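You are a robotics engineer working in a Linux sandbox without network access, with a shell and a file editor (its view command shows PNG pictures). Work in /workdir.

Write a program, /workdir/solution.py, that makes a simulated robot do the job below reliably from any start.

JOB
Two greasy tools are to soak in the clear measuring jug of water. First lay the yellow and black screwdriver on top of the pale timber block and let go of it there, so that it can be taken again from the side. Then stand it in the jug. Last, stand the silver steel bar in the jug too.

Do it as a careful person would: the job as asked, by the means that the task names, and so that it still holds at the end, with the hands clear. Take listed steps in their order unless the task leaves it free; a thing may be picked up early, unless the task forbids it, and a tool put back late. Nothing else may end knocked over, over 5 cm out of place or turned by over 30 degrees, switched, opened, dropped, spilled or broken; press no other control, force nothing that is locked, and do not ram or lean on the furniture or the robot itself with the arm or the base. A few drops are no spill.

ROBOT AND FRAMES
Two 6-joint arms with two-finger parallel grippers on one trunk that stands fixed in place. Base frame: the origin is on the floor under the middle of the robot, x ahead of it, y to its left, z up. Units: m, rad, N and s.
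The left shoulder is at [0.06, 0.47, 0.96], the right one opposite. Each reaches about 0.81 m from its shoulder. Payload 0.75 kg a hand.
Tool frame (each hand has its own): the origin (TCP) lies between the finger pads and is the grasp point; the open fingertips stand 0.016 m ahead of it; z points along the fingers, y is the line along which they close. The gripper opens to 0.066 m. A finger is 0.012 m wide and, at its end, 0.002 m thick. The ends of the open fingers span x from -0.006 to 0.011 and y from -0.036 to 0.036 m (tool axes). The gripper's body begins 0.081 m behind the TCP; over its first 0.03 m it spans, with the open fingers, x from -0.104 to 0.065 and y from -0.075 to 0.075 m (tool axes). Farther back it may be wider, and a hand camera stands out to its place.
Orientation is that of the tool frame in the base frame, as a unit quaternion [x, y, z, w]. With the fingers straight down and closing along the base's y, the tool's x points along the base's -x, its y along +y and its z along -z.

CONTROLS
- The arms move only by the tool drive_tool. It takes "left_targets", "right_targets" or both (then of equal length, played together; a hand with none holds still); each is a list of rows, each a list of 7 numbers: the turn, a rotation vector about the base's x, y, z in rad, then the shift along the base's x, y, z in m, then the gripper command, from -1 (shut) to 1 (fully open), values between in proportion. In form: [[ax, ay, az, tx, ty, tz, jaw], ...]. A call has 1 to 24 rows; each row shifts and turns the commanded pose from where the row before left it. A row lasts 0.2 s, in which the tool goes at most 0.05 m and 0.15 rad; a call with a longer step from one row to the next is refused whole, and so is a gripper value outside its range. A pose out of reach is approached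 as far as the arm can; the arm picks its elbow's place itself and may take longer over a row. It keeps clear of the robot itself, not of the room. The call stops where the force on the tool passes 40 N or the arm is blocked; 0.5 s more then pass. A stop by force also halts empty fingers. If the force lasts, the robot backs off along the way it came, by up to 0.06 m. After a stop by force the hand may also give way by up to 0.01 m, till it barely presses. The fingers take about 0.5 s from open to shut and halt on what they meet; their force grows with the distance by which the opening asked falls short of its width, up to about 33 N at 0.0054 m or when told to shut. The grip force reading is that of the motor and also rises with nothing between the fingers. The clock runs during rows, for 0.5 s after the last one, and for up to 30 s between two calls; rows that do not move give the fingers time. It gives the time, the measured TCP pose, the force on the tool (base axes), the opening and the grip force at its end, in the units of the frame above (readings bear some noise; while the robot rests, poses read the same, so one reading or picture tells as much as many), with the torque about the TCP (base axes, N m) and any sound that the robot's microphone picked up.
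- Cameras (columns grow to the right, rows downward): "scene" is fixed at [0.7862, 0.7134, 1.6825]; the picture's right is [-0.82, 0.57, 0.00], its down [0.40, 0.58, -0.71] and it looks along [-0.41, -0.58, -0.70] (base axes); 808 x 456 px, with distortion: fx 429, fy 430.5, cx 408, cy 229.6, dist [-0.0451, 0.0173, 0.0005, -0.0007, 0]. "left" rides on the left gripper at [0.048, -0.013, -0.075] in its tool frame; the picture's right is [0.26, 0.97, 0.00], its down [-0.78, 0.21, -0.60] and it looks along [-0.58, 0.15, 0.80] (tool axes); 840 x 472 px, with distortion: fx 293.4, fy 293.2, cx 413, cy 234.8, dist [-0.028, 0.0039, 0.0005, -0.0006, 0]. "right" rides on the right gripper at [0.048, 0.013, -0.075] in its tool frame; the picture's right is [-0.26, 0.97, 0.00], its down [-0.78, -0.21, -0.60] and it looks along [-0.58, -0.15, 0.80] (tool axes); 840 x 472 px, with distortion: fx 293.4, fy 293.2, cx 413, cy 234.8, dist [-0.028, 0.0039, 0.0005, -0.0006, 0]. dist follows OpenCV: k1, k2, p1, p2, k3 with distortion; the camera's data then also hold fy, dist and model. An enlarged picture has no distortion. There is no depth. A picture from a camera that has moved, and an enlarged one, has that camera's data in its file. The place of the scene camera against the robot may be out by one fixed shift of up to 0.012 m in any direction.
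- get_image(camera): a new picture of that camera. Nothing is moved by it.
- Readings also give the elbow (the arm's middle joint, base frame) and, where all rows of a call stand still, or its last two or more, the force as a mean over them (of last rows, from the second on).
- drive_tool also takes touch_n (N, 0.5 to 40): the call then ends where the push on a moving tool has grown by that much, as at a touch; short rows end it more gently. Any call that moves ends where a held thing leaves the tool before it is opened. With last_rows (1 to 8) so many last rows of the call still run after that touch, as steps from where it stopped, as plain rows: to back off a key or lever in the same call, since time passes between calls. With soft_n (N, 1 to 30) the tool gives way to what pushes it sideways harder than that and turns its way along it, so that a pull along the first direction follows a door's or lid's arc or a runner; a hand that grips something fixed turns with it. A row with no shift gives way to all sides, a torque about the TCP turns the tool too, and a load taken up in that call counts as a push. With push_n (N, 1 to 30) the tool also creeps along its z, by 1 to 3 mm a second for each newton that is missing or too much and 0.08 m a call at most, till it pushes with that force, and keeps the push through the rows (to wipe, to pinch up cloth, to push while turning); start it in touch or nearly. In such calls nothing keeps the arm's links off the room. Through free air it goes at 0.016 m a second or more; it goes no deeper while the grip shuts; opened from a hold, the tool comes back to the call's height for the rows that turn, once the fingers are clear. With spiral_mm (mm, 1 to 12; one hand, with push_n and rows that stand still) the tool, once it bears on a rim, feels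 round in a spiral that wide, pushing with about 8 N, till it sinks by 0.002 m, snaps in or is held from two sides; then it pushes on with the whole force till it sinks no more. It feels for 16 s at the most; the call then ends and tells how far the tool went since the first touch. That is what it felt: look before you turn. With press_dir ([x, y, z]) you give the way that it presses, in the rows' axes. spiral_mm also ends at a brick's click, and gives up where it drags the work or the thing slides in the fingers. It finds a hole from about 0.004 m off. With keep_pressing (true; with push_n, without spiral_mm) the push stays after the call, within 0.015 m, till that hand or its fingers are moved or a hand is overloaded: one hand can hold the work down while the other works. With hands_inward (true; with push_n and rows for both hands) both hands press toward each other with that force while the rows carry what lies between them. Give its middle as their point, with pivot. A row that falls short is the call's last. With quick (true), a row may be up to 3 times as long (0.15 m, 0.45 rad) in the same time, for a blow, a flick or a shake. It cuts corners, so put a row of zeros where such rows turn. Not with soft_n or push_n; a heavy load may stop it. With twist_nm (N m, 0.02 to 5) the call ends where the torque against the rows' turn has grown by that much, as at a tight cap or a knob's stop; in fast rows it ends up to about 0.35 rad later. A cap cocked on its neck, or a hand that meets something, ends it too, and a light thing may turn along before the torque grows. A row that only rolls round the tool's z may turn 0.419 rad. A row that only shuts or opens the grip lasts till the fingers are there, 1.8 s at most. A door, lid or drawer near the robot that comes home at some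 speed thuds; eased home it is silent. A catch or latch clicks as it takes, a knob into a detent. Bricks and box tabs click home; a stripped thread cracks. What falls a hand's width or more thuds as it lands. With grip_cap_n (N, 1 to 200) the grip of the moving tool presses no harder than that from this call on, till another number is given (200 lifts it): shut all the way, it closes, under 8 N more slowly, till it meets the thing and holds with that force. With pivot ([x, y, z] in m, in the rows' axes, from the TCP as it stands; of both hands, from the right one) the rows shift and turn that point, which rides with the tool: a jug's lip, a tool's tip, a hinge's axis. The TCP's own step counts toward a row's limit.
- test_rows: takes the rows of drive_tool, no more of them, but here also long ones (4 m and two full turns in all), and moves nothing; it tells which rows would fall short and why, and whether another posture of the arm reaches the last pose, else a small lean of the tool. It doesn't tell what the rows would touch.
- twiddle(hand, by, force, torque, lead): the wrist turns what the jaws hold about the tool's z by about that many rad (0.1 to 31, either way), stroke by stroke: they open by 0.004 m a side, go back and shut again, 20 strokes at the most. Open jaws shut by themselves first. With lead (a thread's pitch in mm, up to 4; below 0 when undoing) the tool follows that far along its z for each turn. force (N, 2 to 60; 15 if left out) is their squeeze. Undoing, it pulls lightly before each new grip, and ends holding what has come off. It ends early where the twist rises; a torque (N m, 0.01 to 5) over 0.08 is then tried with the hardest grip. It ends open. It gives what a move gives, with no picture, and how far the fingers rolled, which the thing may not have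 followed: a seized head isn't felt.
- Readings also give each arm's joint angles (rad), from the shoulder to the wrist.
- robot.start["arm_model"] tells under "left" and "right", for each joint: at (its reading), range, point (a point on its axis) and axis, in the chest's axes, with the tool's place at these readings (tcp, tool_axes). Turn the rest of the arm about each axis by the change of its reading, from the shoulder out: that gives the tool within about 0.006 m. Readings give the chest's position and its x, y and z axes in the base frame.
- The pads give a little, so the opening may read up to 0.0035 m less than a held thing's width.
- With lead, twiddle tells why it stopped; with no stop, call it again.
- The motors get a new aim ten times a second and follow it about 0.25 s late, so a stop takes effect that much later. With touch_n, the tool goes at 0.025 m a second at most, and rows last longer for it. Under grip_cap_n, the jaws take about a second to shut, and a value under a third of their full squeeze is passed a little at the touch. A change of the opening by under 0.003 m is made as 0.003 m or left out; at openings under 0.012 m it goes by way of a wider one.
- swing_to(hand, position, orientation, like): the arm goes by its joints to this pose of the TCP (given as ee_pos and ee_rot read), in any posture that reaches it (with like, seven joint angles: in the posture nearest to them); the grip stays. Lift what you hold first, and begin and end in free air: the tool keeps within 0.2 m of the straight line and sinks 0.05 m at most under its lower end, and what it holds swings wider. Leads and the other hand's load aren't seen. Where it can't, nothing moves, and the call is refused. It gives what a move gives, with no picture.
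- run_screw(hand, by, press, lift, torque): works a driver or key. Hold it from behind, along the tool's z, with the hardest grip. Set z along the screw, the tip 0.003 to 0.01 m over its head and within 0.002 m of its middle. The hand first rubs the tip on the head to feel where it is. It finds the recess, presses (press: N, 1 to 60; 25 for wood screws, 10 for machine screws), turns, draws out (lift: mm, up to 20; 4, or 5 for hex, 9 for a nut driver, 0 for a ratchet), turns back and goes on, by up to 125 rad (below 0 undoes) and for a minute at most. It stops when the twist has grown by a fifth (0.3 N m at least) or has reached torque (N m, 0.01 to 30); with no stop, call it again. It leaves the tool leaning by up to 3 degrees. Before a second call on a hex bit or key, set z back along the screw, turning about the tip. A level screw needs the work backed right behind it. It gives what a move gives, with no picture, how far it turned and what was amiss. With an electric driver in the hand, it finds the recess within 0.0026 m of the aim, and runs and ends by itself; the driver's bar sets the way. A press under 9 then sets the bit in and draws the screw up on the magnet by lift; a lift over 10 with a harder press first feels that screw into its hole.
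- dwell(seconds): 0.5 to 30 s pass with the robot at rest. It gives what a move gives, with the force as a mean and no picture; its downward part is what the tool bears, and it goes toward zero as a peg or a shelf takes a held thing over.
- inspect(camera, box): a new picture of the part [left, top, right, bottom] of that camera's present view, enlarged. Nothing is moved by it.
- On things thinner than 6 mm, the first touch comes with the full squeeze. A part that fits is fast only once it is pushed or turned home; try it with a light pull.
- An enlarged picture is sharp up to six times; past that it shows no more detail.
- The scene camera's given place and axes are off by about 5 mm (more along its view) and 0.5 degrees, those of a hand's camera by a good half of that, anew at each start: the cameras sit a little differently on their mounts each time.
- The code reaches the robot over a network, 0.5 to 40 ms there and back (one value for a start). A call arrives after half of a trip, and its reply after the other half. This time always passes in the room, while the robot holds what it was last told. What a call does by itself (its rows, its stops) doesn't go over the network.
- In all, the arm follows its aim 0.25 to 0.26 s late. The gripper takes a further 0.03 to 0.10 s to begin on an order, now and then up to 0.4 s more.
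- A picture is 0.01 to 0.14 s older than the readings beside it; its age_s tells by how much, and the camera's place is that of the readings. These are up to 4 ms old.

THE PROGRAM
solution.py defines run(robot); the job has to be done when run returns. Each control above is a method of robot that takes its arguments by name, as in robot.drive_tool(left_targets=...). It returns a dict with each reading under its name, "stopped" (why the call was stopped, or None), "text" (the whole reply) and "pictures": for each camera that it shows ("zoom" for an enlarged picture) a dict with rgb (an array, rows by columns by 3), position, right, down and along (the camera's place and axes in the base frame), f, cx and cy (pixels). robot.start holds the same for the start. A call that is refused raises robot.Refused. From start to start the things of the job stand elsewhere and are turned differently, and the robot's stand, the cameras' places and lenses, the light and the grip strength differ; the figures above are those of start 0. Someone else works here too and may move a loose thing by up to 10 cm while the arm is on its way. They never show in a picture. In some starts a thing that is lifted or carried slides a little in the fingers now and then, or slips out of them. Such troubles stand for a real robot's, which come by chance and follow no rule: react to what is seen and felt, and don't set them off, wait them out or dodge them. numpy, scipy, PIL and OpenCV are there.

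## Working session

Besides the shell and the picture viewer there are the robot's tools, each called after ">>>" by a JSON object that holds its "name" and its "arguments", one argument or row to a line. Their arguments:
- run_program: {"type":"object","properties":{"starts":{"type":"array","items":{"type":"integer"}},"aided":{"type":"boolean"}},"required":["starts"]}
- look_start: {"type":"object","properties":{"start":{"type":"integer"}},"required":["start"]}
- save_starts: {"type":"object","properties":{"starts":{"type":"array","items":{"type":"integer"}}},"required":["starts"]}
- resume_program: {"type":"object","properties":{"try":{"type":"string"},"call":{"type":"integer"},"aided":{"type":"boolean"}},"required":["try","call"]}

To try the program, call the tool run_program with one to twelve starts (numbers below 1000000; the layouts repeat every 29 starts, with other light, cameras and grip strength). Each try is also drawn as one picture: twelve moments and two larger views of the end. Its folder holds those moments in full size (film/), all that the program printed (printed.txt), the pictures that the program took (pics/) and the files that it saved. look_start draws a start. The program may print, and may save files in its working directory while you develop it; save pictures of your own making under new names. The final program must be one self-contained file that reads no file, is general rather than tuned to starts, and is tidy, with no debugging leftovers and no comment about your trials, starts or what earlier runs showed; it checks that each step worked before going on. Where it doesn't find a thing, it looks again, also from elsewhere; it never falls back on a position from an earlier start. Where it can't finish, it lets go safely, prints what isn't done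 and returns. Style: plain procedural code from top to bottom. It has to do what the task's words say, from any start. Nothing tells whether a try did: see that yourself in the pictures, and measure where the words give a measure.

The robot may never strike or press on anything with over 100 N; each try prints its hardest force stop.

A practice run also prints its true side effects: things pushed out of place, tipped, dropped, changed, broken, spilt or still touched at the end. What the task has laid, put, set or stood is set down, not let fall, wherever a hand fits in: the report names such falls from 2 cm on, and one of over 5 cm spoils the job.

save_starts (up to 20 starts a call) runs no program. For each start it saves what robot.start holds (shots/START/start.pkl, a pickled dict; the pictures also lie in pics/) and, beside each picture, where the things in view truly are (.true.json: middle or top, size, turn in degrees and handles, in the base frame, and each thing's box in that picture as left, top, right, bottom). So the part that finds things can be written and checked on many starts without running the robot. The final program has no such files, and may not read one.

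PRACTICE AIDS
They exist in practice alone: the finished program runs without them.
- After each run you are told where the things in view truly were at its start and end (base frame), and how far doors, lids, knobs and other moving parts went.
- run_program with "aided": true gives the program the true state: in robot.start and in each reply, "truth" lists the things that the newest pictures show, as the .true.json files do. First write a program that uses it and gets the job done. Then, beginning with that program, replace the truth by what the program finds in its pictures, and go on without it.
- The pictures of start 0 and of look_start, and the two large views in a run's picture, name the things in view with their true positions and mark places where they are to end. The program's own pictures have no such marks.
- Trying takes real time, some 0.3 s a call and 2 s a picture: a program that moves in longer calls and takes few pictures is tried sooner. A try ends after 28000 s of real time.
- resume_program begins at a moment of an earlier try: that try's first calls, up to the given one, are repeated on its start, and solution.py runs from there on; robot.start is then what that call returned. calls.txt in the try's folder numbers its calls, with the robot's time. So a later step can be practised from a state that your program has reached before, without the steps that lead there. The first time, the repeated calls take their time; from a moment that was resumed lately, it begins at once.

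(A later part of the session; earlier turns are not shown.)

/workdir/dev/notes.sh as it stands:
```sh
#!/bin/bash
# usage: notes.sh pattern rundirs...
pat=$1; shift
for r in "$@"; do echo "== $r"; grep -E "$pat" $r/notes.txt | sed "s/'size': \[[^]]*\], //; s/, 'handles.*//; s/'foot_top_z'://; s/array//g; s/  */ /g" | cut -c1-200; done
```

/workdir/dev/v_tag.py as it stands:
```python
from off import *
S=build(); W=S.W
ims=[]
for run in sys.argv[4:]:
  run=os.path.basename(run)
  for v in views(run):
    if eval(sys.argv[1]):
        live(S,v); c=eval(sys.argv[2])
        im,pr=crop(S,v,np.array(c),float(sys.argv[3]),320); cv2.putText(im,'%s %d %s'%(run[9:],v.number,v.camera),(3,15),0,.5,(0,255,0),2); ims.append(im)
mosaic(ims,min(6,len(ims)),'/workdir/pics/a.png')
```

>>> {"name": "run_program", "arguments": {
  "starts": [120,278,218,202,220,274,242,267,286,222,216,280],
  "aided": true
}}

```text
start 120: the program ran to its end; ended at 415 s after 184 calls; force stops 0; side effects: none; picture: runs/026_start120/film.png
truly, at the start (base frame, m): cross screwdriver middle [0.494, 0.426, 0.875], turned -125.0 degrees; small pale timber block middle [0.313, 0.047, 0.92], turned 100.0 degrees; measuring jug middle [0.538, -0.048, 0.932], turned 58.0 degrees; extension bar middle [0.482, -0.189, 0.869], turned -179.0 degrees; line main switch middle [0.588, 0.142, 0.932], turned to 90.0 degrees (shut 0.0, open 90.0); counter zero button middle [0.582, 0.194, 0.929], slid to -0.0 (shut 0.0, open 0.004); jog button middle [0.582, 0.236, 0.929], slid to -0.0 (shut 0.0, open 0.004); conveyor stop button middle [0.582, 0.278, 0.929], slid to -0.0 (shut 0.0, open 0.004)
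truly, at the end (base frame, m): cross screwdriver middle [0.523, -0.055, 0.953], turned 23.0 degrees; small pale timber block middle [0.313, 0.047, 0.92], turned 100.0 degrees; measuring jug middle [0.538, -0.048, 0.932], turned 58.0 degrees; extension bar middle [0.546, -0.051, 0.93], turned -77.0 degrees; conveyor start button middle [0.582, 0.32, 0.929], slid to -0.0 (shut 0.0, open 0.004); conveyor stop button middle [0.582, 0.278, 0.929], slid to -0.0 (shut 0.0, open 0.004)
truly, parts that move: line main switch turns from 0 (shut) to 90 (open) degrees: 90 at the start, 90 to 90 on the way, 90 at the end; counter zero button slides from 0 (shut) to 4 (open) mm: -0 at the start, -0 to -0 on the way, -0 at the end; jog button slides from 0 (shut) to 4 (open) mm: -0 at the start, -0 to -0 on the way, -0 at the end; conveyor stop button slides from 0 (shut) to 4 (open) mm: -0 at the start, -0 to -0 on the way, -0 at the end; conveyor start button slides from 0 (shut) to 4 (open) mm: -0 at the start, -0 to -0 on the way, -0 at the end; speed dial turns from 0 (shut) to 100 (open) degrees: 50 at the start, 50 to 50 on the way, 50 at the end; conveyor emergency stop slides from 0 (shut) to 8 (open) mm: 0 at the start, 0 to 0 on the way, 0 at the end; loading table right drawer slides from 0 (shut) to 340 (open) mm: 0 at the start, 0 to 0 on the way, 0 at the end

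start 278: the program ran to its end; ended at 444 s after 204 calls; force stops 0; side effects: none; picture: runs/026_start278/film.png
truly, at the start (base frame, m): cross screwdriver middle [0.433, 0.217, 0.875], turned -43.0 degrees; small pale timber block middle [0.356, -0.028, 0.92], turned -73.0 degrees; measuring jug middle [0.656, -0.118, 0.932], turned 52.0 degrees; extension bar middle [0.392, -0.293, 0.869], turned 12.0 degrees; conveyor start button middle [0.582, 0.27, 0.929], slid to -0.0 (shut 0.0, open 0.004)
truly, at the end (base frame, m): cross screwdriver middle [0.652, -0.125, 0.953], turned -101.0 degrees; small pale timber block middle [0.356, -0.028, 0.92], turned -73.0 degrees; measuring jug middle [0.656, -0.118, 0.932], turned 52.0 degrees; extension bar middle [0.664, -0.138, 0.938], turned -91.0 degrees; conveyor start button middle [0.582, 0.27, 0.929], slid to -0.0 (shut 0.0, open 0.004)
truly, parts that move: conveyor start button slides from 0 (shut) to 4 (open) mm: -0 at the start, -0 to -0 on the way, -0 at the end; conveyor stop button slides from 0 (shut) to 4 (open) mm: -0 at the start, -0 to -0 on the way, -0 at the end; jog button slides from 0 (shut) to 4 (open) mm: -0 at the start, -0 to -0 on the way, -0 at the end; counter zero button slides from 0 (shut) to 4 (open) mm: -0 at the start, -0 to -0 on the way, -0 at the end; line main switch turns from 0 (shut) to 90 (open) degrees: 90 at the start, 90 to 90 on the way, 90 at the end; speed dial turns from 0 (shut) to 100 (open) degrees: 50 at the start, 50 to 50 on the way, 50 at the end; conveyor emergency stop slides from 0 (shut) to 8 (open) mm: 0 at the start, 0 to 0 on the way, 0 at the end; loading table right drawer slides from 0 (shut) to 340 (open) mm: 0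 at the start, 0 to 0 on the way, 0 at the end
trouble: the screwdriver slipped out of the fingers
trouble: the screwdriver slipped out of the fingers

start 218: the program ran to its end; ended at 423 s after 188 calls; force stops 0; side effects: none; picture: runs/026_start218/film.png
truly, at the start (base frame, m): cross screwdriver middle [0.271, 0.434, 0.875], turned 140.0 degrees; small pale timber block middle [0.307, 0.2, 0.92], turned 169.0 degrees; measuring jug middle [0.434, 0.007, 0.932], turned -19.0 degrees; extension bar middle [0.265, -0.118, 0.869], turned -168.0 degrees; counter zero button middle [0.532, 0.244, 0.929], slid to -0.0 (shut 0.0, open 0.004); jog button middle [0.532, 0.286, 0.929], slid to -0.0 (shut 0.0, open 0.004); line main switch middle [0.538, 0.192, 0.932], turned to 90.0 degrees (shut 0.0, open 90.0); conveyor stop button middle [0.532, 0.328, 0.929], slid to -0.0 (shut 0.0, open 0.004); conveyor start button middle [0.532, 0.37, 0.929], slid to -0.0 (shut 0.0, open 0.004); speed dial middle [0.617, 0.26, 0.933], turned to 50.0 degrees (shut 0.0, open 100.0); conveyor emergency stop middle [0.63, 0.192, 0.951], slid to 0.0 (shut 0.0, open 0.008)
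truly, at the end (base frame, m): cross screwdriver middle [0.426, 0.003, 0.953], turned 62.0 degrees; small pale timber block middle [0.307, 0.2, 0.92], turned 169.0 degrees; measuring jug middle [0.434, 0.007, 0.932], turned -19.0 degrees; extension bar middle [0.429, 0.028, 0.931], turned 158.0 degrees; conveyor start button middle [0.532, 0.37, 0.929], slid to -0.0 (shut 0.0, open 0.004); conveyor stop button middle [0.532, 0.328, 0.929], slid to -0.0 (shut 0.0, open 0.004); jog button middle [0.532, 0.286, 0.929], slid to -0.0 (shut 0.0, open 0.004); counter zero button middle [0.532, 0.244, 0.929], slid to -0.0 (shut 0.0, open 0.004)
truly, parts that move: counter zero button slides from 0 (shut) to 4 (open) mm: -0 at the start, -0 to -0 on the way, -0 at the end; jog button slides from 0 (shut) to 4 (open) mm: -0 at the start, -0 to -0 on the way, -0 at the end; line main switch turns from 0 (shut) to 90 (open) degrees: 90 at the start, 90 to 90 on the way, 90 at the end; conveyor stop button slides from 0 (shut) to 4 (open) mm: -0 at the start, -0 to -0 on the way, -0 at the end; conveyor start button slides from 0 (shut) to 4 (open) mm: -0 at the start, -0 to -0 on the way, -0 at the end; speed dial turns from 0 (shut) to 100 (open) degrees: 50 at the start, 50 to 50 on the way, 50 at the end; conveyor emergency stop slides from 0 (shut) to 8 (open) mm: 0 at the start, 0 to 0 on the way, 0 at the end; loading table right drawer slides from 0 (shut) to 340 (open) mm: 0 at the start, 0 to 0 on the way, 0 at the end

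start 202: the program ran to its end; ended at 342 s after 157 calls; force stops 0; side effects: none; picture: runs/026_start202/film.png
truly, at the start (base frame, m): cross screwdriver middle [0.409, 0.321, 0.875], turned 40.0 degrees; small pale timber block middle [0.34, 0.142, 0.92], turned 2.0 degrees; measuring jug middle [0.559, -0.112, 0.932], turned -53.0 degrees; extension bar middle [0.331, -0.176, 0.869], turned 145.0 degrees; jog button middle [0.532, 0.186, 0.929], slid to -0.0 (shut 0.0, open 0.004); counter zero button middle [0.532, 0.144, 0.929], slid to -0.0 (shut 0.0, open 0.004); conveyor stop button middle [0.532, 0.228, 0.929], slid to -0.0 (shut 0.0, open 0.004); conveyor start button middle [0.532, 0.27, 0.929], slid to -0.0 (shut 0.0, open 0.004); line main switch middle [0.538, 0.092, 0.932], turned to 90.0 degrees (shut 0.0, open 90.0); speed dial middle [0.617, 0.16, 0.933], turned to 50.0 degrees (shut 0.0, open 100.0); conveyor emergency stop middle [0.63, 0.092, 0.951], slid to 0.0 (shut 0.0, open 0.008)
truly, at the end (base frame, m): cross screwdriver middle [0.54, -0.105, 0.952], turned -11.0 degrees; small pale timber block middle [0.34, 0.142, 0.92], turned 2.0 degrees; measuring jug middle [0.559, -0.112, 0.932], turned -53.0 degrees; extension bar middle [0.578, -0.092, 0.938], turned 157.0 degrees; conveyor start button middle [0.532, 0.27, 0.929], slid to -0.0 (shut 0.0, open 0.004); syringe plunger middle [0.63, 0.572, 0.876], slid to -0.0 (shut 0.0, open 0.066); syringe plunger middle [0.633, 0.603, 0.876], slid to -0.0 (shut 0.0, open 0.066); conveyor stop button middle [0.532, 0.228, 0.929], slid to -0.0 (shut 0.0, open 0.004)
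truly, parts that move: jog button slides from 0 (shut) to 4 (open) mm: -0 at the start, -0 to -0 on the way, -0 at the end; counter zero button slides from 0 (shut) to 4 (open) mm: -0 at the start, -0 to -0 on the way, -0 at the end; conveyor stop button slides from 0 (shut) to 4 (open) mm: -0 at the start, -0 to -0 on the way, -0 at the end; conveyor start button slides from 0 (shut) to 4 (open) mm: -0 at the start, -0 to -0 on the way, -0 at the end; line main switch turns from 0 (shut) to 90 (open) degrees: 90 at the start, 90 to 90 on the way, 90 at the end; speed dial turns from 0 (shut) to 100 (open) degrees: 50 at the start, 50 to 50 on the way, 50 at the end; conveyor emergency stop slides from 0 (shut) to 8 (open) mm: 0 at the start, 0 to 0 on the way, 0 at the end; syringe plunger slides from 0 (shut) to 66 (open) mm: -0 at the start, -0 to -0 on the way, -0 at the end

start 220: the program ran to its end; ended at 345 s after 150 calls; force stops 0; side effects: none; picture: runs/026_start220/film.png
truly, at the start (base frame, m): cross screwdriver middle [0.433, 0.217, 0.875], turned -43.0 degrees; small pale timber block middle [0.356, -0.028, 0.92], turned -73.0 degrees; measuring jug middle [0.656, -0.117, 0.932], turned 52.0 degrees; extension bar middle [0.392, -0.293, 0.869], turned 12.0 degrees; conveyor start button middle [0.582, 0.27, 0.929], slid to -0.0 (shut 0.0, open 0.004)
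truly, at the end (base frame, m): cross screwdriver middle [0.629, -0.112, 0.961], turned -57.0 degrees; small pale timber block middle [0.356, -0.028, 0.92], turned -73.0 degrees; measuring jug middle [0.656, -0.117, 0.932], turned 52.0 degrees; extension bar middle [0.652, -0.16, 0.938], turned 98.0 degrees; conveyor start button middle [0.582, 0.27, 0.929], slid to -0.0 (shut 0.0, open 0.004)
truly, parts that move: conveyor start button slides from 0 (shut) to 4 (open) mm: -0 at the start, -0 to -0 on the way, -0 at the end; conveyor stop button slides from 0 (shut) to 4 (open) mm: -0 at the start, -0 to -0 on the way, -0 at the end; jog button slides from 0 (shut) to 4 (open) mm: -0 at the start, -0 to -0 on the way, -0 at the end; counter zero button slides from 0 (shut) to 4 (open) mm: -0 at the start, -0 to -0 on the way, -0 at the end; line main switch turns from 0 (shut) to 90 (open) degrees: 90 at the start, 90 to 90 on the way, 90 at the end; speed dial turns from 0 (shut) to 100 (open) degrees: 50 at the start, 50 to 50 on the way, 50 at the end; conveyor emergency stop slides from 0 (shut) to 8 (open) mm: 0 at the start, 0 to 0 on the way, 0 at the end; loading table right drawer slides from 0 (shut) to 340 (open) mm: 0 at the start, 0 to 0 on the way, 0 at the end

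start 274: the program ran to its end; ended at 323 s after 154 calls; force stops 0; side effects: none; picture: runs/026_start274/film.png
truly, at the start (base frame, m): cross screwdriver middle [0.269, 0.242, 0.875], turned 85.0 degrees; small pale timber block middle [0.332, -0.013, 0.92], turned -98.0 degrees; measuring jug middle [0.557, -0.115, 0.932], turned -98.0 degrees; extension bar middle [0.28, -0.246, 0.869], turned 142.0 degrees; conveyor start button middle [0.532, 0.27, 0.929], slid to -0.0 (shut 0.0, open 0.004); conveyor stop button middle [0.532, 0.228, 0.929], slid to -0.0 (shut 0.0, open 0.004)
truly, at the end (base frame, m): cross screwdriver middle [0.546, -0.082, 0.96], turned -48.0 degrees; small pale timber block middle [0.332, -0.013, 0.92], turned -98.0 degrees; measuring jug middle [0.557, -0.114, 0.932], turned -98.0 degrees; extension bar middle [0.577, -0.093, 0.936], turned -125.0 degrees; conveyor start button middle [0.532, 0.27, 0.929], slid to -0.0 (shut 0.0, open 0.004); conveyor stop button middle [0.532, 0.228, 0.929], slid to -0.0 (shut 0.0, open 0.004)
truly, parts that move: conveyor start button slides from 0 (shut) to 4 (open) mm: -0 at the start, -0 to -0 on the way, -0 at the end; conveyor stop button slides from 0 (shut) to 4 (open) mm: -0 at the start, -0 to -0 on the way, -0 at the end; syringe plunger slides from 0 (shut) to 66 (open) mm: -0 at the start, -0 to -0 on the way, -0 at the end; jog button slides from 0 (shut) to 4 (open) mm: -0 at the start, -0 to -0 on the way, -0 at the end; counter zero button slides from 0 (shut) to 4 (open) mm: -0 at the start, -0 to -0 on the way, -0 at the end; line main switch turns from 0 (shut) to 90 (open) degrees: 90 at the start, 90 to 90 on the way, 90 at the end; speed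 dial turns from 0 (shut) to 100 (open) degrees: 50 at the start, 50 to 50 on the way, 50 at the end; conveyor emergency stop slides from 0 (shut) to 8 (open) mm: 0 at the start, 0 to 0 on the way, 0 at the end

start 242: the program ran to its end; ended at 330 s after 154 calls; force stops 0; side effects: none; picture: runs/026_start242/film.png
truly, at the start (base frame, m): cross screwdriver middle [0.515, 0.32, 0.875], turned -92.0 degrees; small pale timber block middle [0.338, 0.052, 0.92], turned 95.0 degrees; measuring jug middle [0.564, -0.127, 0.932], turned 6.0 degrees; extension bar middle [0.541, -0.265, 0.869], turned 21.0 degrees; counter zero button middle [0.582, 0.144, 0.929], slid to -0.0 (shut 0.0, open 0.004); line main switch middle [0.588, 0.092, 0.932], turned to 90.0 degrees (shut 0.0, open 90.0); jog button middle [0.582, 0.186, 0.929], slid to -0.0 (shut 0.0, open 0.004); conveyor stop button middle [0.582, 0.228, 0.929], slid to -0.0 (shut 0.0, open 0.004); conveyor start button middle [0.582, 0.27, 0.929], slid to -0.0 (shut 0.0, open 0.004)
truly, at the end (base frame, m): cross screwdriver middle [0.549, -0.1, 0.965], turned -75.0 degrees; small pale timber block middle [0.338, 0.052, 0.92], turned 95.0 degrees; measuring jug middle [0.564, -0.127, 0.932], turned 6.0 degrees; extension bar middle [0.574, -0.141, 0.938], turned 177.0 degrees
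truly, parts that move: counter zero button slides from 0 (shut) to 4 (open) mm: -0 at the start, -0 to -0 on the way, -0 at the end; line main switch turns from 0 (shut) to 90 (open) degrees: 90 at the start, 90 to 90 on the way, 90 at the end; jog button slides from 0 (shut) to 4 (open) mm: -0 at the start, -0 to -0 on the way, -0 at the end; conveyor stop button slides from 0 (shut) to 4 (open) mm: -0 at the start, -0 to -0 on the way, -0 at the end; conveyor start button slides from 0 (shut) to 4 (open) mm: -0 at the start, -0 to -0 on the way, -0 at the end; speed dial turns from 0 (shut) to 100 (open) degrees: 50 at the start, 50 to 50 on the way, 50 at the end; loading table right drawer slides from 0 (shut) to 340 (open) mm: 0 at the start, 0 to 0 on the way, 0 at the end; conveyor emergency stop slides from 0 (shut) to 8 (open) mm: 0 at the start, 0 to 0 on the way, 0 at the end

start 267: the program ran to its end; ended at 336 s after 151 calls; force stops 0; side effects: none; picture: runs/026_start267/film.png
truly, at the start (base frame, m): cross screwdriver middle [0.368, 0.228, 0.875], turned -171.0 degrees; small pale timber block middle [0.331, 0.075, 0.92], turned 5.0 degrees; measuring jug middle [0.581, -0.203, 0.932], turned 81.0 degrees; extension bar middle [0.302, -0.283, 0.869], turned 127.0 degrees; line main switch middle [0.538, 0.042, 0.932], turned to 90.0 degrees (shut 0.0, open 90.0); conveyor start button middle [0.532, 0.22, 0.929], slid to -0.0 (shut 0.0, open 0.004); counter zero button middle [0.532, 0.094, 0.929], slid to -0.0 (shut 0.0, open 0.004)
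truly, at the end (base frame, m): cross screwdriver middle [0.584, -0.215, 0.954], turned 153.0 degrees; small pale timber block middle [0.331, 0.075, 0.92], turned 5.0 degrees; measuring jug middle [0.581, -0.203, 0.932], turned 82.0 degrees; extension bar middle [0.548, -0.22, 0.937], turned -38.0 degrees
truly, parts that move: line main switch turns from 0 (shut) to 90 (open) degrees: 90 at the start, 90 to 90 on the way, 90 at the end; conveyor start button slides from 0 (shut) to 4 (open) mm: -0 at the start, -0 to -0 on the way, -0 at the end; counter zero button slides from 0 (shut) to 4 (open) mm: -0 at the start, -0 to -0 on the way, -0 at the end; syringe plunger slides from 0 (shut) to 66 (open) mm: -0 at the start, -0 to -0 on the way, -0 at the end; conveyor stop button slides from 0 (shut) to 4 (open) mm: -0 at the start, -0 to -0 on the way, -0 at the end; jog button slides from 0 (shut) to 4 (open) mm: -0 at the start, -0 to -0 on the way, -0 at the end; speed dial turns from 0 (shut) to 100 (open) degrees: 50 at the start, 50 to 50 on the way, 50 at the end; conveyor emergency stop slides from 0 (shut) to 8 (open) mm: 0 at the start, 0 to 0 on the way, 0 at the end

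start 286: the program ran to its end; ended at 447 s after 203 calls; force stops 0; side effects: none; picture: runs/026_start286/film.png
truly, at the start (base frame, m): cross screwdriver middle [0.418, 0.389, 0.875], turned 48.0 degrees; small pale timber block middle [0.358, 0.105, 0.92], turned -124.0 degrees; measuring jug middle [0.602, -0.009, 0.932], turned 67.0 degrees; extension bar middle [0.4, -0.251, 0.869], turned -158.0 degrees; line main switch middle [0.588, 0.142, 0.932], turned to 90.0 degrees (shut 0.0, open 90.0); counter zero button middle [0.582, 0.194, 0.929], slid to -0.0 (shut 0.0, open 0.004); jog button middle [0.582, 0.236, 0.929], slid to -0.0 (shut 0.0, open 0.004); conveyor stop button middle [0.582, 0.278, 0.929], slid to -0.0 (shut 0.0, open 0.004)
truly, at the end (base frame, m): cross screwdriver middle [0.583, -0.032, 0.952], turned 80.0 degrees; small pale timber block middle [0.358, 0.105, 0.92], turned -124.0 degrees; measuring jug middle [0.602, -0.009, 0.932], turned 67.0 degrees; extension bar middle [0.583, -0.01, 0.928], turned 30.0 degrees; conveyor start button middle [0.582, 0.32, 0.929], slid to -0.0 (shut 0.0, open 0.004); conveyor stop button middle [0.582, 0.278, 0.929], slid to -0.0 (shut 0.0, open 0.004)
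truly, parts that move: line main switch turns from 0 (shut) to 90 (open) degrees: 90 at the start, 90 to 90 on the way, 90 at the end; counter zero button slides from 0 (shut) to 4 (open) mm: -0 at the start, -0 to -0 on the way, -0 at the end; jog button slides from 0 (shut) to 4 (open) mm: -0 at the start, -0 to -0 on the way, -0 at the end; conveyor stop button slides from 0 (shut) to 4 (open) mm: -0 at the start, -0 to -0 on the way, -0 at the end; conveyor start button slides from 0 (shut) to 4 (open) mm: -0 at the start, -0 to -0 on the way, -0 at the end; speed dial turns from 0 (shut) to 100 (open) degrees: 50 at the start, 50 to 50 on the way, 50 at the end; conveyor emergency stop slides from 0 (shut) to 8 (open) mm: 0 at the start, 0 to 0 on the way, 0 at the end; loading table right drawer slides from 0 (shut) to 340 (open) mm: 0 at the start, 0 to 0 on the way, 0 at the end
trouble: the bar is no longer where it was

start 222: the program ran to its end; ended at 429 s after 194 calls; force stops 0; side effects: none; picture: runs/026_start222/film.png
truly, at the start (base frame, m): cross screwdriver middle [0.46, 0.407, 0.875], turned 98.0 degrees; small pale timber block middle [0.321, 0.047, 0.92], turned -95.0 degrees; measuring jug middle [0.619, -0.084, 0.932], turned -11.0 degrees; extension bar middle [0.388, -0.181, 0.869], turned -164.0 degrees; line main switch middle [0.538, 0.142, 0.932], turned to 90.0 degrees (shut 0.0, open 90.0); counter zero button middle [0.532, 0.194, 0.929], slid to -0.0 (shut 0.0, open 0.004); jog button middle [0.532, 0.236, 0.929], slid to -0.0 (shut 0.0, open 0.004); conveyor stop button middle [0.532, 0.278, 0.929], slid to -0.0 (shut 0.0, open 0.004); conveyor start button middle [0.532, 0.32, 0.929], slid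 to -0.0 (shut 0.0, open 0.004); conveyor emergency stop middle [0.63, 0.142, 0.951], slid to 0.0 (shut 0.0, open 0.008)
truly, at the end (base frame, m): cross screwdriver middle [0.597, -0.071, 0.952], turned 4.0 degrees; small pale timber block middle [0.321, 0.047, 0.92], turned -95.0 degrees; measuring jug middle [0.619, -0.084, 0.932], turned -11.0 degrees; extension bar middle [0.634, -0.072, 0.938], turned -125.0 degrees; conveyor start button middle [0.532, 0.32, 0.929], slid to -0.0 (shut 0.0, open 0.004); conveyor stop button middle [0.532, 0.278, 0.929], slid to -0.0 (shut 0.0, open 0.004); jog button middle [0.532, 0.236, 0.929], slid to -0.0 (shut 0.0, open 0.004)
truly, parts that move: line main switch turns from 0 (shut) to 90 (open) degrees: 90 at the start, 90 to 90 on the way, 90 at the end; counter zero button slides from 0 (shut) to 4 (open) mm: -0 at the start, -0 to -0 on the way, -0 at the end; jog button slides from 0 (shut) to 4 (open) mm: -0 at the start, -0 to -0 on the way, -0 at the end; conveyor stop button slides from 0 (shut) to 4 (open) mm: -0 at the start, -0 to -0 on the way, -0 at the end; conveyor start button slides from 0 (shut) to 4 (open) mm: -0 at the start, -0 to -0 on the way, -0 at the end; conveyor emergency stop slides from 0 (shut) to 8 (open) mm: 0 at the start, 0 to 0 on the way, 0 at the end; speed dial turns from 0 (shut) to 100 (open) degrees: 50 at the start, 50 to 50 on the way, 50 at the end; loading table right drawer slides from 0 (shut) to 340 (open) mm: 0 at the start, 0 to 0 on the way, 0 at the end
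trouble: the screwdriver is no longer where it was

start 216: the program ran to its end; ended at 359 s after 174 calls; force stops 0; side effects: none; picture: runs/026_start216/film.png
truly, at the start (base frame, m): cross screwdriver middle [0.269, 0.242, 0.875], turned 85.0 degrees; small pale timber block middle [0.332, -0.013, 0.92], turned -98.0 degrees; measuring jug middle [0.557, -0.115, 0.932], turned -98.0 degrees; extension bar middle [0.28, -0.246, 0.869], turned 142.0 degrees
truly, at the end (base frame, m): cross screwdriver middle [0.587, -0.105, 0.965], turned 150.0 degrees; small pale timber block middle [0.332, -0.013, 0.92], turned -98.0 degrees; measuring jug middle [0.557, -0.115, 0.932], turned -98.0 degrees; extension bar middle [0.563, -0.095, 0.925], turned -94.0 degrees; syringe plunger middle [0.63, 0.571, 0.876], slid to -0.0 (shut 0.0, open 0.066); conveyor stop button middle [0.532, 0.228, 0.929], slid to -0.0 (shut 0.0, open 0.004); syringe plunger middle [0.633, 0.603, 0.876], slid to -0.0 (shut 0.0, open 0.066); syringe middle [0.651, 0.571, 0.875], turned -98.0 degrees
truly, parts that move: syringe plunger slides from 0 (shut) to 66 (open) mm: -0 at the start, -0 to -0 on the way, -0 at the end; line main switch turns from 0 (shut) to 90 (open) degrees: 90 at the start, 90 to 90 on the way, 90 at the end; speed dial turns from 0 (shut) to 100 (open) degrees: 50 at the start, 50 to 50 on the way, 50 at the end; conveyor emergency stop slides from 0 (shut) to 8 (open) mm: 0 at the start, 0 to 0 on the way, 0 at the end; loading table right drawer slides from 0 (shut) to 340 (open) mm: 0 at the start, 0 to 0 on the way, 0 at the end; counter zero button slides from 0 (shut) to 4 (open) mm: -0 at the start, -0 to -0 on the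 way, -0 at the end; jog button slides from 0 (shut) to 4 (open) mm: -0 at the start, -0 to -0 on the way, -0 at the end; conveyor stop button slides from 0 (shut) to 4 (open) mm: -0 at the start, -0 to -0 on the way, -0 at the end

start 280: the program ran to its end; ended at 424 s after 187 calls; force stops 0; side effects: none; picture: runs/026_start280/film.png
truly, at the start (base frame, m): cross screwdriver middle [0.46, 0.407, 0.875], turned 98.0 degrees; small pale timber block middle [0.321, 0.047, 0.92], turned -95.0 degrees; measuring jug middle [0.619, -0.084, 0.932], turned -11.0 degrees; extension bar middle [0.388, -0.181, 0.869], turned -164.0 degrees; counter zero button middle [0.532, 0.194, 0.929], slid to -0.0 (shut 0.0, open 0.004); line main switch middle [0.538, 0.142, 0.932], turned to 90.0 degrees (shut 0.0, open 90.0); jog button middle [0.532, 0.236, 0.929], slid to -0.0 (shut 0.0, open 0.004); conveyor stop button middle [0.532, 0.278, 0.929], slid to -0.0 (shut 0.0, open 0.004); conveyor start button middle [0.532, 0.32, 0.929], slid to -0.0 (shut 0.0, open 0.004); conveyor emergency stop middle [0.63, 0.142, 0.951], slid to 0.0 (shut 0.0, open 0.008); speed dial middle [0.617, 0.21, 0.933], turned to 50.0 degrees (shut 0.0, open 100.0)
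truly, at the end (base frame, m): cross screwdriver middle [0.595, -0.075, 0.949], turned -3.0 degrees; small pale timber block middle [0.321, 0.047, 0.92], turned -95.0 degrees; measuring jug middle [0.619, -0.084, 0.932], turned -11.0 degrees; extension bar middle [0.625, -0.078, 0.932], turned -90.0 degrees; conveyor start button middle [0.532, 0.32, 0.929], slid to -0.0 (shut 0.0, open 0.004); conveyor stop button middle [0.532, 0.278, 0.929], slid to -0.0 (shut 0.0, open 0.004); jog button middle [0.532, 0.236, 0.929], slid to -0.0 (shut 0.0, open 0.004)
truly, parts that move: counter zero button slides from 0 (shut) to 4 (open) mm: -0 at the start, -0 to -0 on the way, -0 at the end; line main switch turns from 0 (shut) to 90 (open) degrees: 90 at the start, 90 to 90 on the way, 90 at the end; jog button slides from 0 (shut) to 4 (open) mm: -0 at the start, -0 to -0 on the way, -0 at the end; conveyor stop button slides from 0 (shut) to 4 (open) mm: -0 at the start, -0 to -0 on the way, -0 at the end; conveyor start button slides from 0 (shut) to 4 (open) mm: -0 at the start, -0 to -0 on the way, -0 at the end; conveyor emergency stop slides from 0 (shut) to 8 (open) mm: 0 at the start, 0 to 0 on the way, 0 at the end; speed dial turns from 0 (shut) to 100 (open) degrees: 50 at the start, 50 to 50 on the way, 50 at the end; loading table right drawer slides from 0 (shut) to 340 (open) mm: 0 at the start, 0 to 0 on the way, 0 at the end
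```

```bash
cd /workdir; cp -r src keep/src_026; cat > dev/margins.py <<'EOF'
import glob,re,sys,numpy as np,collections
K=collections.defaultdict(list)
num=lambda s:[float(x) for x in re.findall(r'-?\d+\.?\d*',s)]
for d in sys.argv[1:]:
    n=d.split('/')[-1].replace('_start','/')
    for l in open(d+'/notes.txt'):
        m=re.match(r'\s*([\d.]+) (close|pregrasp scene|pregrasp|standing|hold|before release) (.*?)(screwdriver|bar) #(\d+) score (\S+)',l)
        if m:
            k=m[2]+' '+m[4]; w=n+'#'+m[5]
            if m[2]!='before release': K[k+' score'].append((float(m[6]),w))
            e=re.search(r'ERR \[(.*?)\]',l)
            if e and m[2] in('close','hold','before release'): K[k+' err'].append((-round(float(np.linalg.norm(num(e[1])))),w))
            if m[2]=='hold':
                a=num(m[3]); K[k+' margin'].append((a[2],w)); K[k+' angle'].append((-abs(a[0])-abs(a[1]),w))
            if m[2]=='before release' and e:
                z=num(re.search(r"foot_top_z': \[(.*?)\]",l)[1])[0]; K[k+' drop'].append((-round(1000*(z-(.98 if z>.95 else .864))),w))
        m=re.match(r'\s*([\d.]+) (take \w+|set_down) (\w+) cost (\S+)',l)
        if m: K[m[2][:4]+' '+m[3]+' cost'].append((-float(m[4]),n))
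        m=re.search(r'jug error \[(.*?)\] (\S+)',l)
        if m: K['jug err'].append((-round(float(np.linalg.norm(num(m[1]))),1),n)); K['jug yaw'].append((-round(abs(float(m[2]))),n))
        m=re.match(r'\s*[\d.]+ jug \[.*?\] \[(.*)\]',l)
        if m: K['jug score %d'%len(num(m[1]))].append((round(float(np.mean(num(m[1]))),2),n))
        m=re.match(r'\s*[\d.]+ panel \[.*?\] (.*)',l)
        if m: K['panel'].append((round(float(m[1]),2),n))
for k in sorted(K): print(k,len(K[k]),'med',np.median([x[0] for x in K[k]]).round(2),' '.join('%g@%s'%x for x in sorted(K[k])[:5]))
EOF
python dev/margins.py runs/019_* runs/02*
```

```text
before release bar drop 46 med -5.0 -13@026/267#62 -12@019/110#69 -12@020/124#62 -12@020/135#102 -11@026/218#77
before release bar err 46 med -14.0 -27@019/110#69 -24@020/124#62 -22@026/267#62 -21@020/125#90 -20@020/135#102
before release screwdriver drop 68 med 2.0 -4@020/124#44 -1@019/134#29 -1@020/119#55 0@019/142#48 0@020/123#75
before release screwdriver err 68 med -7.0 -19@026/202#45 -18@026/274#44 -17@019/119#53 -17@026/220#44 -17@026/267#44
close bar err 100 med -4.0 -571@019/140#133 -547@019/140#101 -542@019/140#163 -484@019/119#76 -435@019/140#120
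close bar score 100 med 0.94 0.32@019/140#101 0.32@019/140#133 0.34@019/140#163 0.34@019/140#98 0.4@019/119#76
close screwdriver err 86 med -2.0 -106@020/123#16 -7@020/135#38 -7@020/135#53 -6@019/122#25 -5@019/143#20
close screwdriver score 86 med 0.94 0.61@020/123#16 0.74@026/202#16 0.75@026/286#31 0.77@026/120#31 0.78@026/278#47
hold bar angle 101 med -2.0 -16@020/135#96 -15@019/141#92 -14@019/110#63 -10@019/116#59 -7@020/123#92
hold bar err 101 med -4.0 -14@019/110#58 -10@026/278#75 -9@019/110#66 -9@019/119#94 -9@026/220#62
hold bar margin 101 med 0.55 0.02@019/110#58 0.24@026/216#69 0.26@019/143#78 0.26@020/135#99 0.3@020/140#59
hold bar score 101 med 1.05 0.38@019/110#58 0.38@026/222#73 0.38@026/242#54 0.46@020/135#96 0.63@020/135#91
hold screwdriver angle 144 med -3.0 -16@026/278#52 -15@019/141#30 -12@020/125#41 -6@019/121#26 -6@019/142#30
hold screwdriver err 144 med -4.0 -10@020/122#45 -10@020/135#63 -10@026/242#26 -9@019/119#50 -9@020/119#52
hold screwdriver margin 144 med 0.66 0.13@019/141#30 0.2@020/123#50 0.21@026/280#26 0.22@026/120#36 0.24@026/278#37
hold screwdriver score 144 med 1.08 0.21@020/123#50 0.34@019/141#30 0.47@026/216#50 0.5@026/120#36 0.52@026/278#52
jug err 35 med -1.6 -4.4@026/280 -3.9@019/142 -3.4@020/124 -3.1@026/120 -2.7@026/267
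jug score 1 149 med 0.63 0.27@026/280 0.36@020/135 0.38@026/216 0.42@020/123 0.42@026/242
jug score 2 35 med 0.64 0.53@026/216 0.55@019/143 0.56@020/128 0.56@020/135 0.58@019/121
jug score 3 70 med 0.58 0.48@019/143 0.48@026/242 0.5@019/143 0.51@020/128 0.51@026/280
jug yaw 35 med -1.0 -4@020/135 -4@026/280 -2@019/129 -2@020/122 -1@019/110
panel 36 med 1.0 0.29@026/216 0.89@019/119 0.9@026/216 0.97@019/122 0.97@020/122
pregrasp bar score 105 med 0.61 0.08@020/125#53 0.27@026/286#51 0.34@019/134#51 0.42@026/280#66 0.44@019/134#50
pregrasp scene bar score 2 med 0.18 0.08@020/125#54 0.27@026/286#52
pregrasp scene screwdriver score 11 med 0.27 0.14@019/143#18 0.15@019/110#18 0.17@020/122#33 0.17@020/127#18 0.18@026/222#18
pregrasp screwdriver score 160 med 0.79 -0.12@020/123#63 -0.05@020/123#61 0.02@020/127#38 0.11@020/127#36 0.14@019/143#17
set_ bar cost 55 med -2.9 -6.4@019/141 -5.8@019/141 -5.6@019/143 -4.9@019/140 -4.8@019/134
set_ screwdriver cost 76 med -1.95 -5.9@019/143 -4.7@026/278 -4.5@026/220 -4.5@026/278 -4.2@019/110
standing bar score 36 med 0.86 0.4@019/140#69 0.41@019/140#72 0.44@019/140#105 0.44@019/140#137 0.57@026/278#81
standing screwdriver score 70 med 0.8 0.61@020/135#105 0.63@020/135#69 0.65@019/110#72 0.66@019/110#51 0.67@019/134#65
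take bar cost 53 med -4.6 -8.1@019/134 -7.8@026/286 -7.7@019/116 -7.1@019/141 -6.9@019/140
take screwdriver cost 83 med -2.1 -5.6@019/143 -4.8@019/134 -4.8@026/220 -4.7@020/127 -4.7@020/140
```

```bash
cd /workdir; dev/notes.sh '#3[1-6] |TROU' runs/020_start122 | cut -c1-170;  dev/notes.sh '#(5[3-9]|6[0-9]) |TROU|take|gripped' runs/019_start110 | tail -9| cut -c1-170; dev/notes.sh '#(2[5-9]|3[0-9]) |TROU|set_down' runs/019_start141 | head -9| cut -c1-170; dev/notes.sh '#(1[5-9]) |TROU' runs/020_start123 | head -6| cut -c1-170; cat dev/v_hold.py; cd dev; rm -f ../pics/a.png; python v_tag.py '56<=v.number<=66' 'S.pose("right")[0]' .14 019_start110
```

```text
== runs/020_start122
 144.9 close screwdriver #31 score 0.95 [0.327 0.078 0.995] [ 0.973 0.229 -0. ] ERR [ 0. -1.3 0. ] yaw -2 {'tilt': 0, [0.98, 1.011]
 165.1 pregrasp screwdriver #32 score 0.17 [0.327 0.078 0.995] [ 0.973 0.229 -0. ] ERR [30. -5.3 0. ] yaw -2 {'tilt': 0, [0.98, 1.011]
 165.1 pregrasp scene screwdriver #33 score 0.17 [0.327 0.078 0.995] [ 0.973 0.229 -0. ] ERR [30. -5.3 0. ] yaw -2 {'tilt': 0, [0.98, 1.011]
 165.1 TROUBLE the screwdriver is no longer where it was
 178.4 sighting screwdriver #34 score 0.95 [0.296 0.081 0.995] [ 0.975 0.221 -0. ] ERR [-0.9 -2.4 0. ] yaw -2 {'tilt': 0, [0.98, 1.011]
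 184.7 close screwdriver #35 score 0.94 [0.296 0.081 0.995] [ 0.974 0.225 -0. ] ERR [-0.9 -1.7 0. ] yaw -2 {'tilt': 0, [0.98, 1.011]
 205.9 pregrasp screwdriver #36 score 0.84 [0.296 0.081 0.995] [ 0.974 0.225 -0. ] ERR [-0.9 -1.7 0. ] yaw -2 {'tilt': 0, [0.98, 1.011]
 286.4 close bar #53 score 1.11 [ 0.293 -0.204 0.868] [ 0.977 0.214 -0. ] ERR [-1.1 -0.1 -1. ] yaw 0 {'tilt': 0, [0.86, 0.879]}
 286.4 take right bar cost 4.6 (([ 0.054, -0. , 0.043]), ([ 0.848, -0. , 0.53 ]))
 303.3 pregrasp bar #54 score 0.64 [ 0.293 -0.204 0.868] [ 0.977 0.214 -0. ] ERR [-1.1 -0.1 -1. ] yaw 0 {'tilt': 0, [0.86, 0.879]}
 306.1 pregrasp bar #55 score 0.62 [ 0.293 -0.204 0.868] [ 0.977 0.214 -0. ] ERR [-1.1 -0.1 -1. ] yaw 0 {'tilt': 0, [0.86, 0.879]}
 309.1 gripped 0.0171 [0.053 0. 0.044] [0.846 0. 0.534] [-6.2, 1.5, 12.5]
 317.6 hold 0 0 margin 0.02 bar #58 score 0.38 [ 0.292 -0.205 0.903] [ 0.977 0.211 -0.017] ERR [-0. 4. 13.4] yaw 0 {'tilt': 17, [0.86, 0.92]}
 344.2 hold -14 0 margin 0.54 bar #63 score 1.48 [ 0.558 -0.044 1.11 ] [ 0.255 0.101 -0.962] ERR [1.1 4.3 5.4] yaw -0 {'tilt': 106, [1.029, 1.18]}
 362.3 hold -2 0 margin 0.70 bar #66 score 1.64 [ 0.557 -0.036 1.102] [ 0.212 0.097 -0.972] ERR [1.7 7.1 5.2] yaw 1 {'tilt': 101, [1.021, 1.173]}
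 379.9 before release bar #69 score 0.00 [ 0.551 -0.012 0.936] [ 0.143 -0.218 -0.965] ERR [ -9.5 20.7 -14.6] yaw -5 {'tilt': 89, [0.876, 1.027]}
== runs/019_start141
 86.5 close screwdriver #25 score 0.97 [0.417 0.388 0.875] [ 0.673 0.74 -0. ] ERR [-1.4 0.9 0. ] yaw -0 {'tilt': 0, [0.86, 0.891]
 91.5 pregrasp screwdriver #26 score 0.78 [0.417 0.388 0.875] [ 0.673 0.74 -0. ] ERR [-1.4 0.9 0. ] yaw -0 {'tilt': 0, [0.86, 0.891]
 93.3 pregrasp screwdriver #27 score 0.75 [0.417 0.388 0.875] [ 0.673 0.74 -0. ] ERR [-1.4 0.9 0. ] yaw -0 {'tilt': 0, [0.86, 0.891]
 104.9 hold 15 0 margin 0.13 screwdriver #30 score 0.34 [0.415 0.385 0.904] [ 0.643 0.718 -0.267] ERR [-1.6 -1.2 3.4] yaw -2 {'tilt': 16, [0.858, 0.944]
 104.9 set_down screwdriver cost 0.8 (([0.358, 0.103, 0.995]), ([ 0.807, 0.591, -0. ])) 
 119.1 hold 3 0 margin 1.02 screwdriver #35 score 1.68 [0.354 0.099 1.056] [ 0.807 0.587 -0.059] ERR [-1.8 -3.5 -0.5] yaw -2 {'tilt': 3, [1.039, 1.073]
 135.9 before release screwdriver #38 score 0.00 [0.358 0.103 0.995] [ 0.807 0.591 -0. ] ERR [-1. 1. -1.] yaw -2 {'tilt': 4, [0.979, 1.012]
 144.3 sighting screwdriver #39 score 0.96 [0.361 0.098 0.995] [ 0.755 0.656 -0. ] ERR [-2.5 1.3 0. ] yaw 3 {'tilt': 22, [0.974, 1.016]
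== runs/020_start123
 74.4 sighting screwdriver #15 score 0.55 [0.384 0.156 0.995] [-0.961 -0.275 -0. ] ERR [ -40.6 -191. 120. ] yaw 84 {'tilt': 0, [0.86, 0.891]
 80.0 close screwdriver #16 score 0.61 [0.465 0.249 0.875] [ 0.382 -0.924 -0. ] ERR [ 41. -98. 0.] yaw -180 {'tilt': 0, [0.86, 0.891]
 89.2 close screwdriver #17 score 0.92 [0.424 0.348 0.875] [-0.378 0.926 -0. ] ERR [-0.4 1.3 0. ] yaw 0 {'tilt': 0, [0.86, 0.891]
 91.7 close screwdriver #18 score 0.88 [0.426 0.347 0.875] [-0.365 0.931 -0. ] ERR [ 1.4 -0.3 0. ] yaw -1 {'tilt': 0, [0.86, 0.891]
 105.7 pregrasp screwdriver #19 score 0.87 [0.426 0.347 0.875] [-0.365 0.931 -0. ] ERR [ 1.4 -0.3 0. ] yaw -1 {'tilt': 0, [0.86, 0.891]
from off import *
S=build(); W=S.W
ims=[]
for run in sys.argv[2:]:
  for v in views(run):
    if v.tag.startswith('hold') and eval(sys.argv[1]):
        live(S,v); hand=next(iter(W.held)); name,lie=W.held[hand]; p,R=S.pose(hand); lie=(p+R@lie[0],R@lie[1])
        im,pr=crop(S,v,lie[0],.13,320); outline(S,im,pr,v,name,lie); cv2.putText(im,'%d %s'%(v.number,v.camera),(3,15),0,.5,(0,255,0),2); ims.append(im)
mosaic(ims,6,'/workdir/pics/a.png')
```

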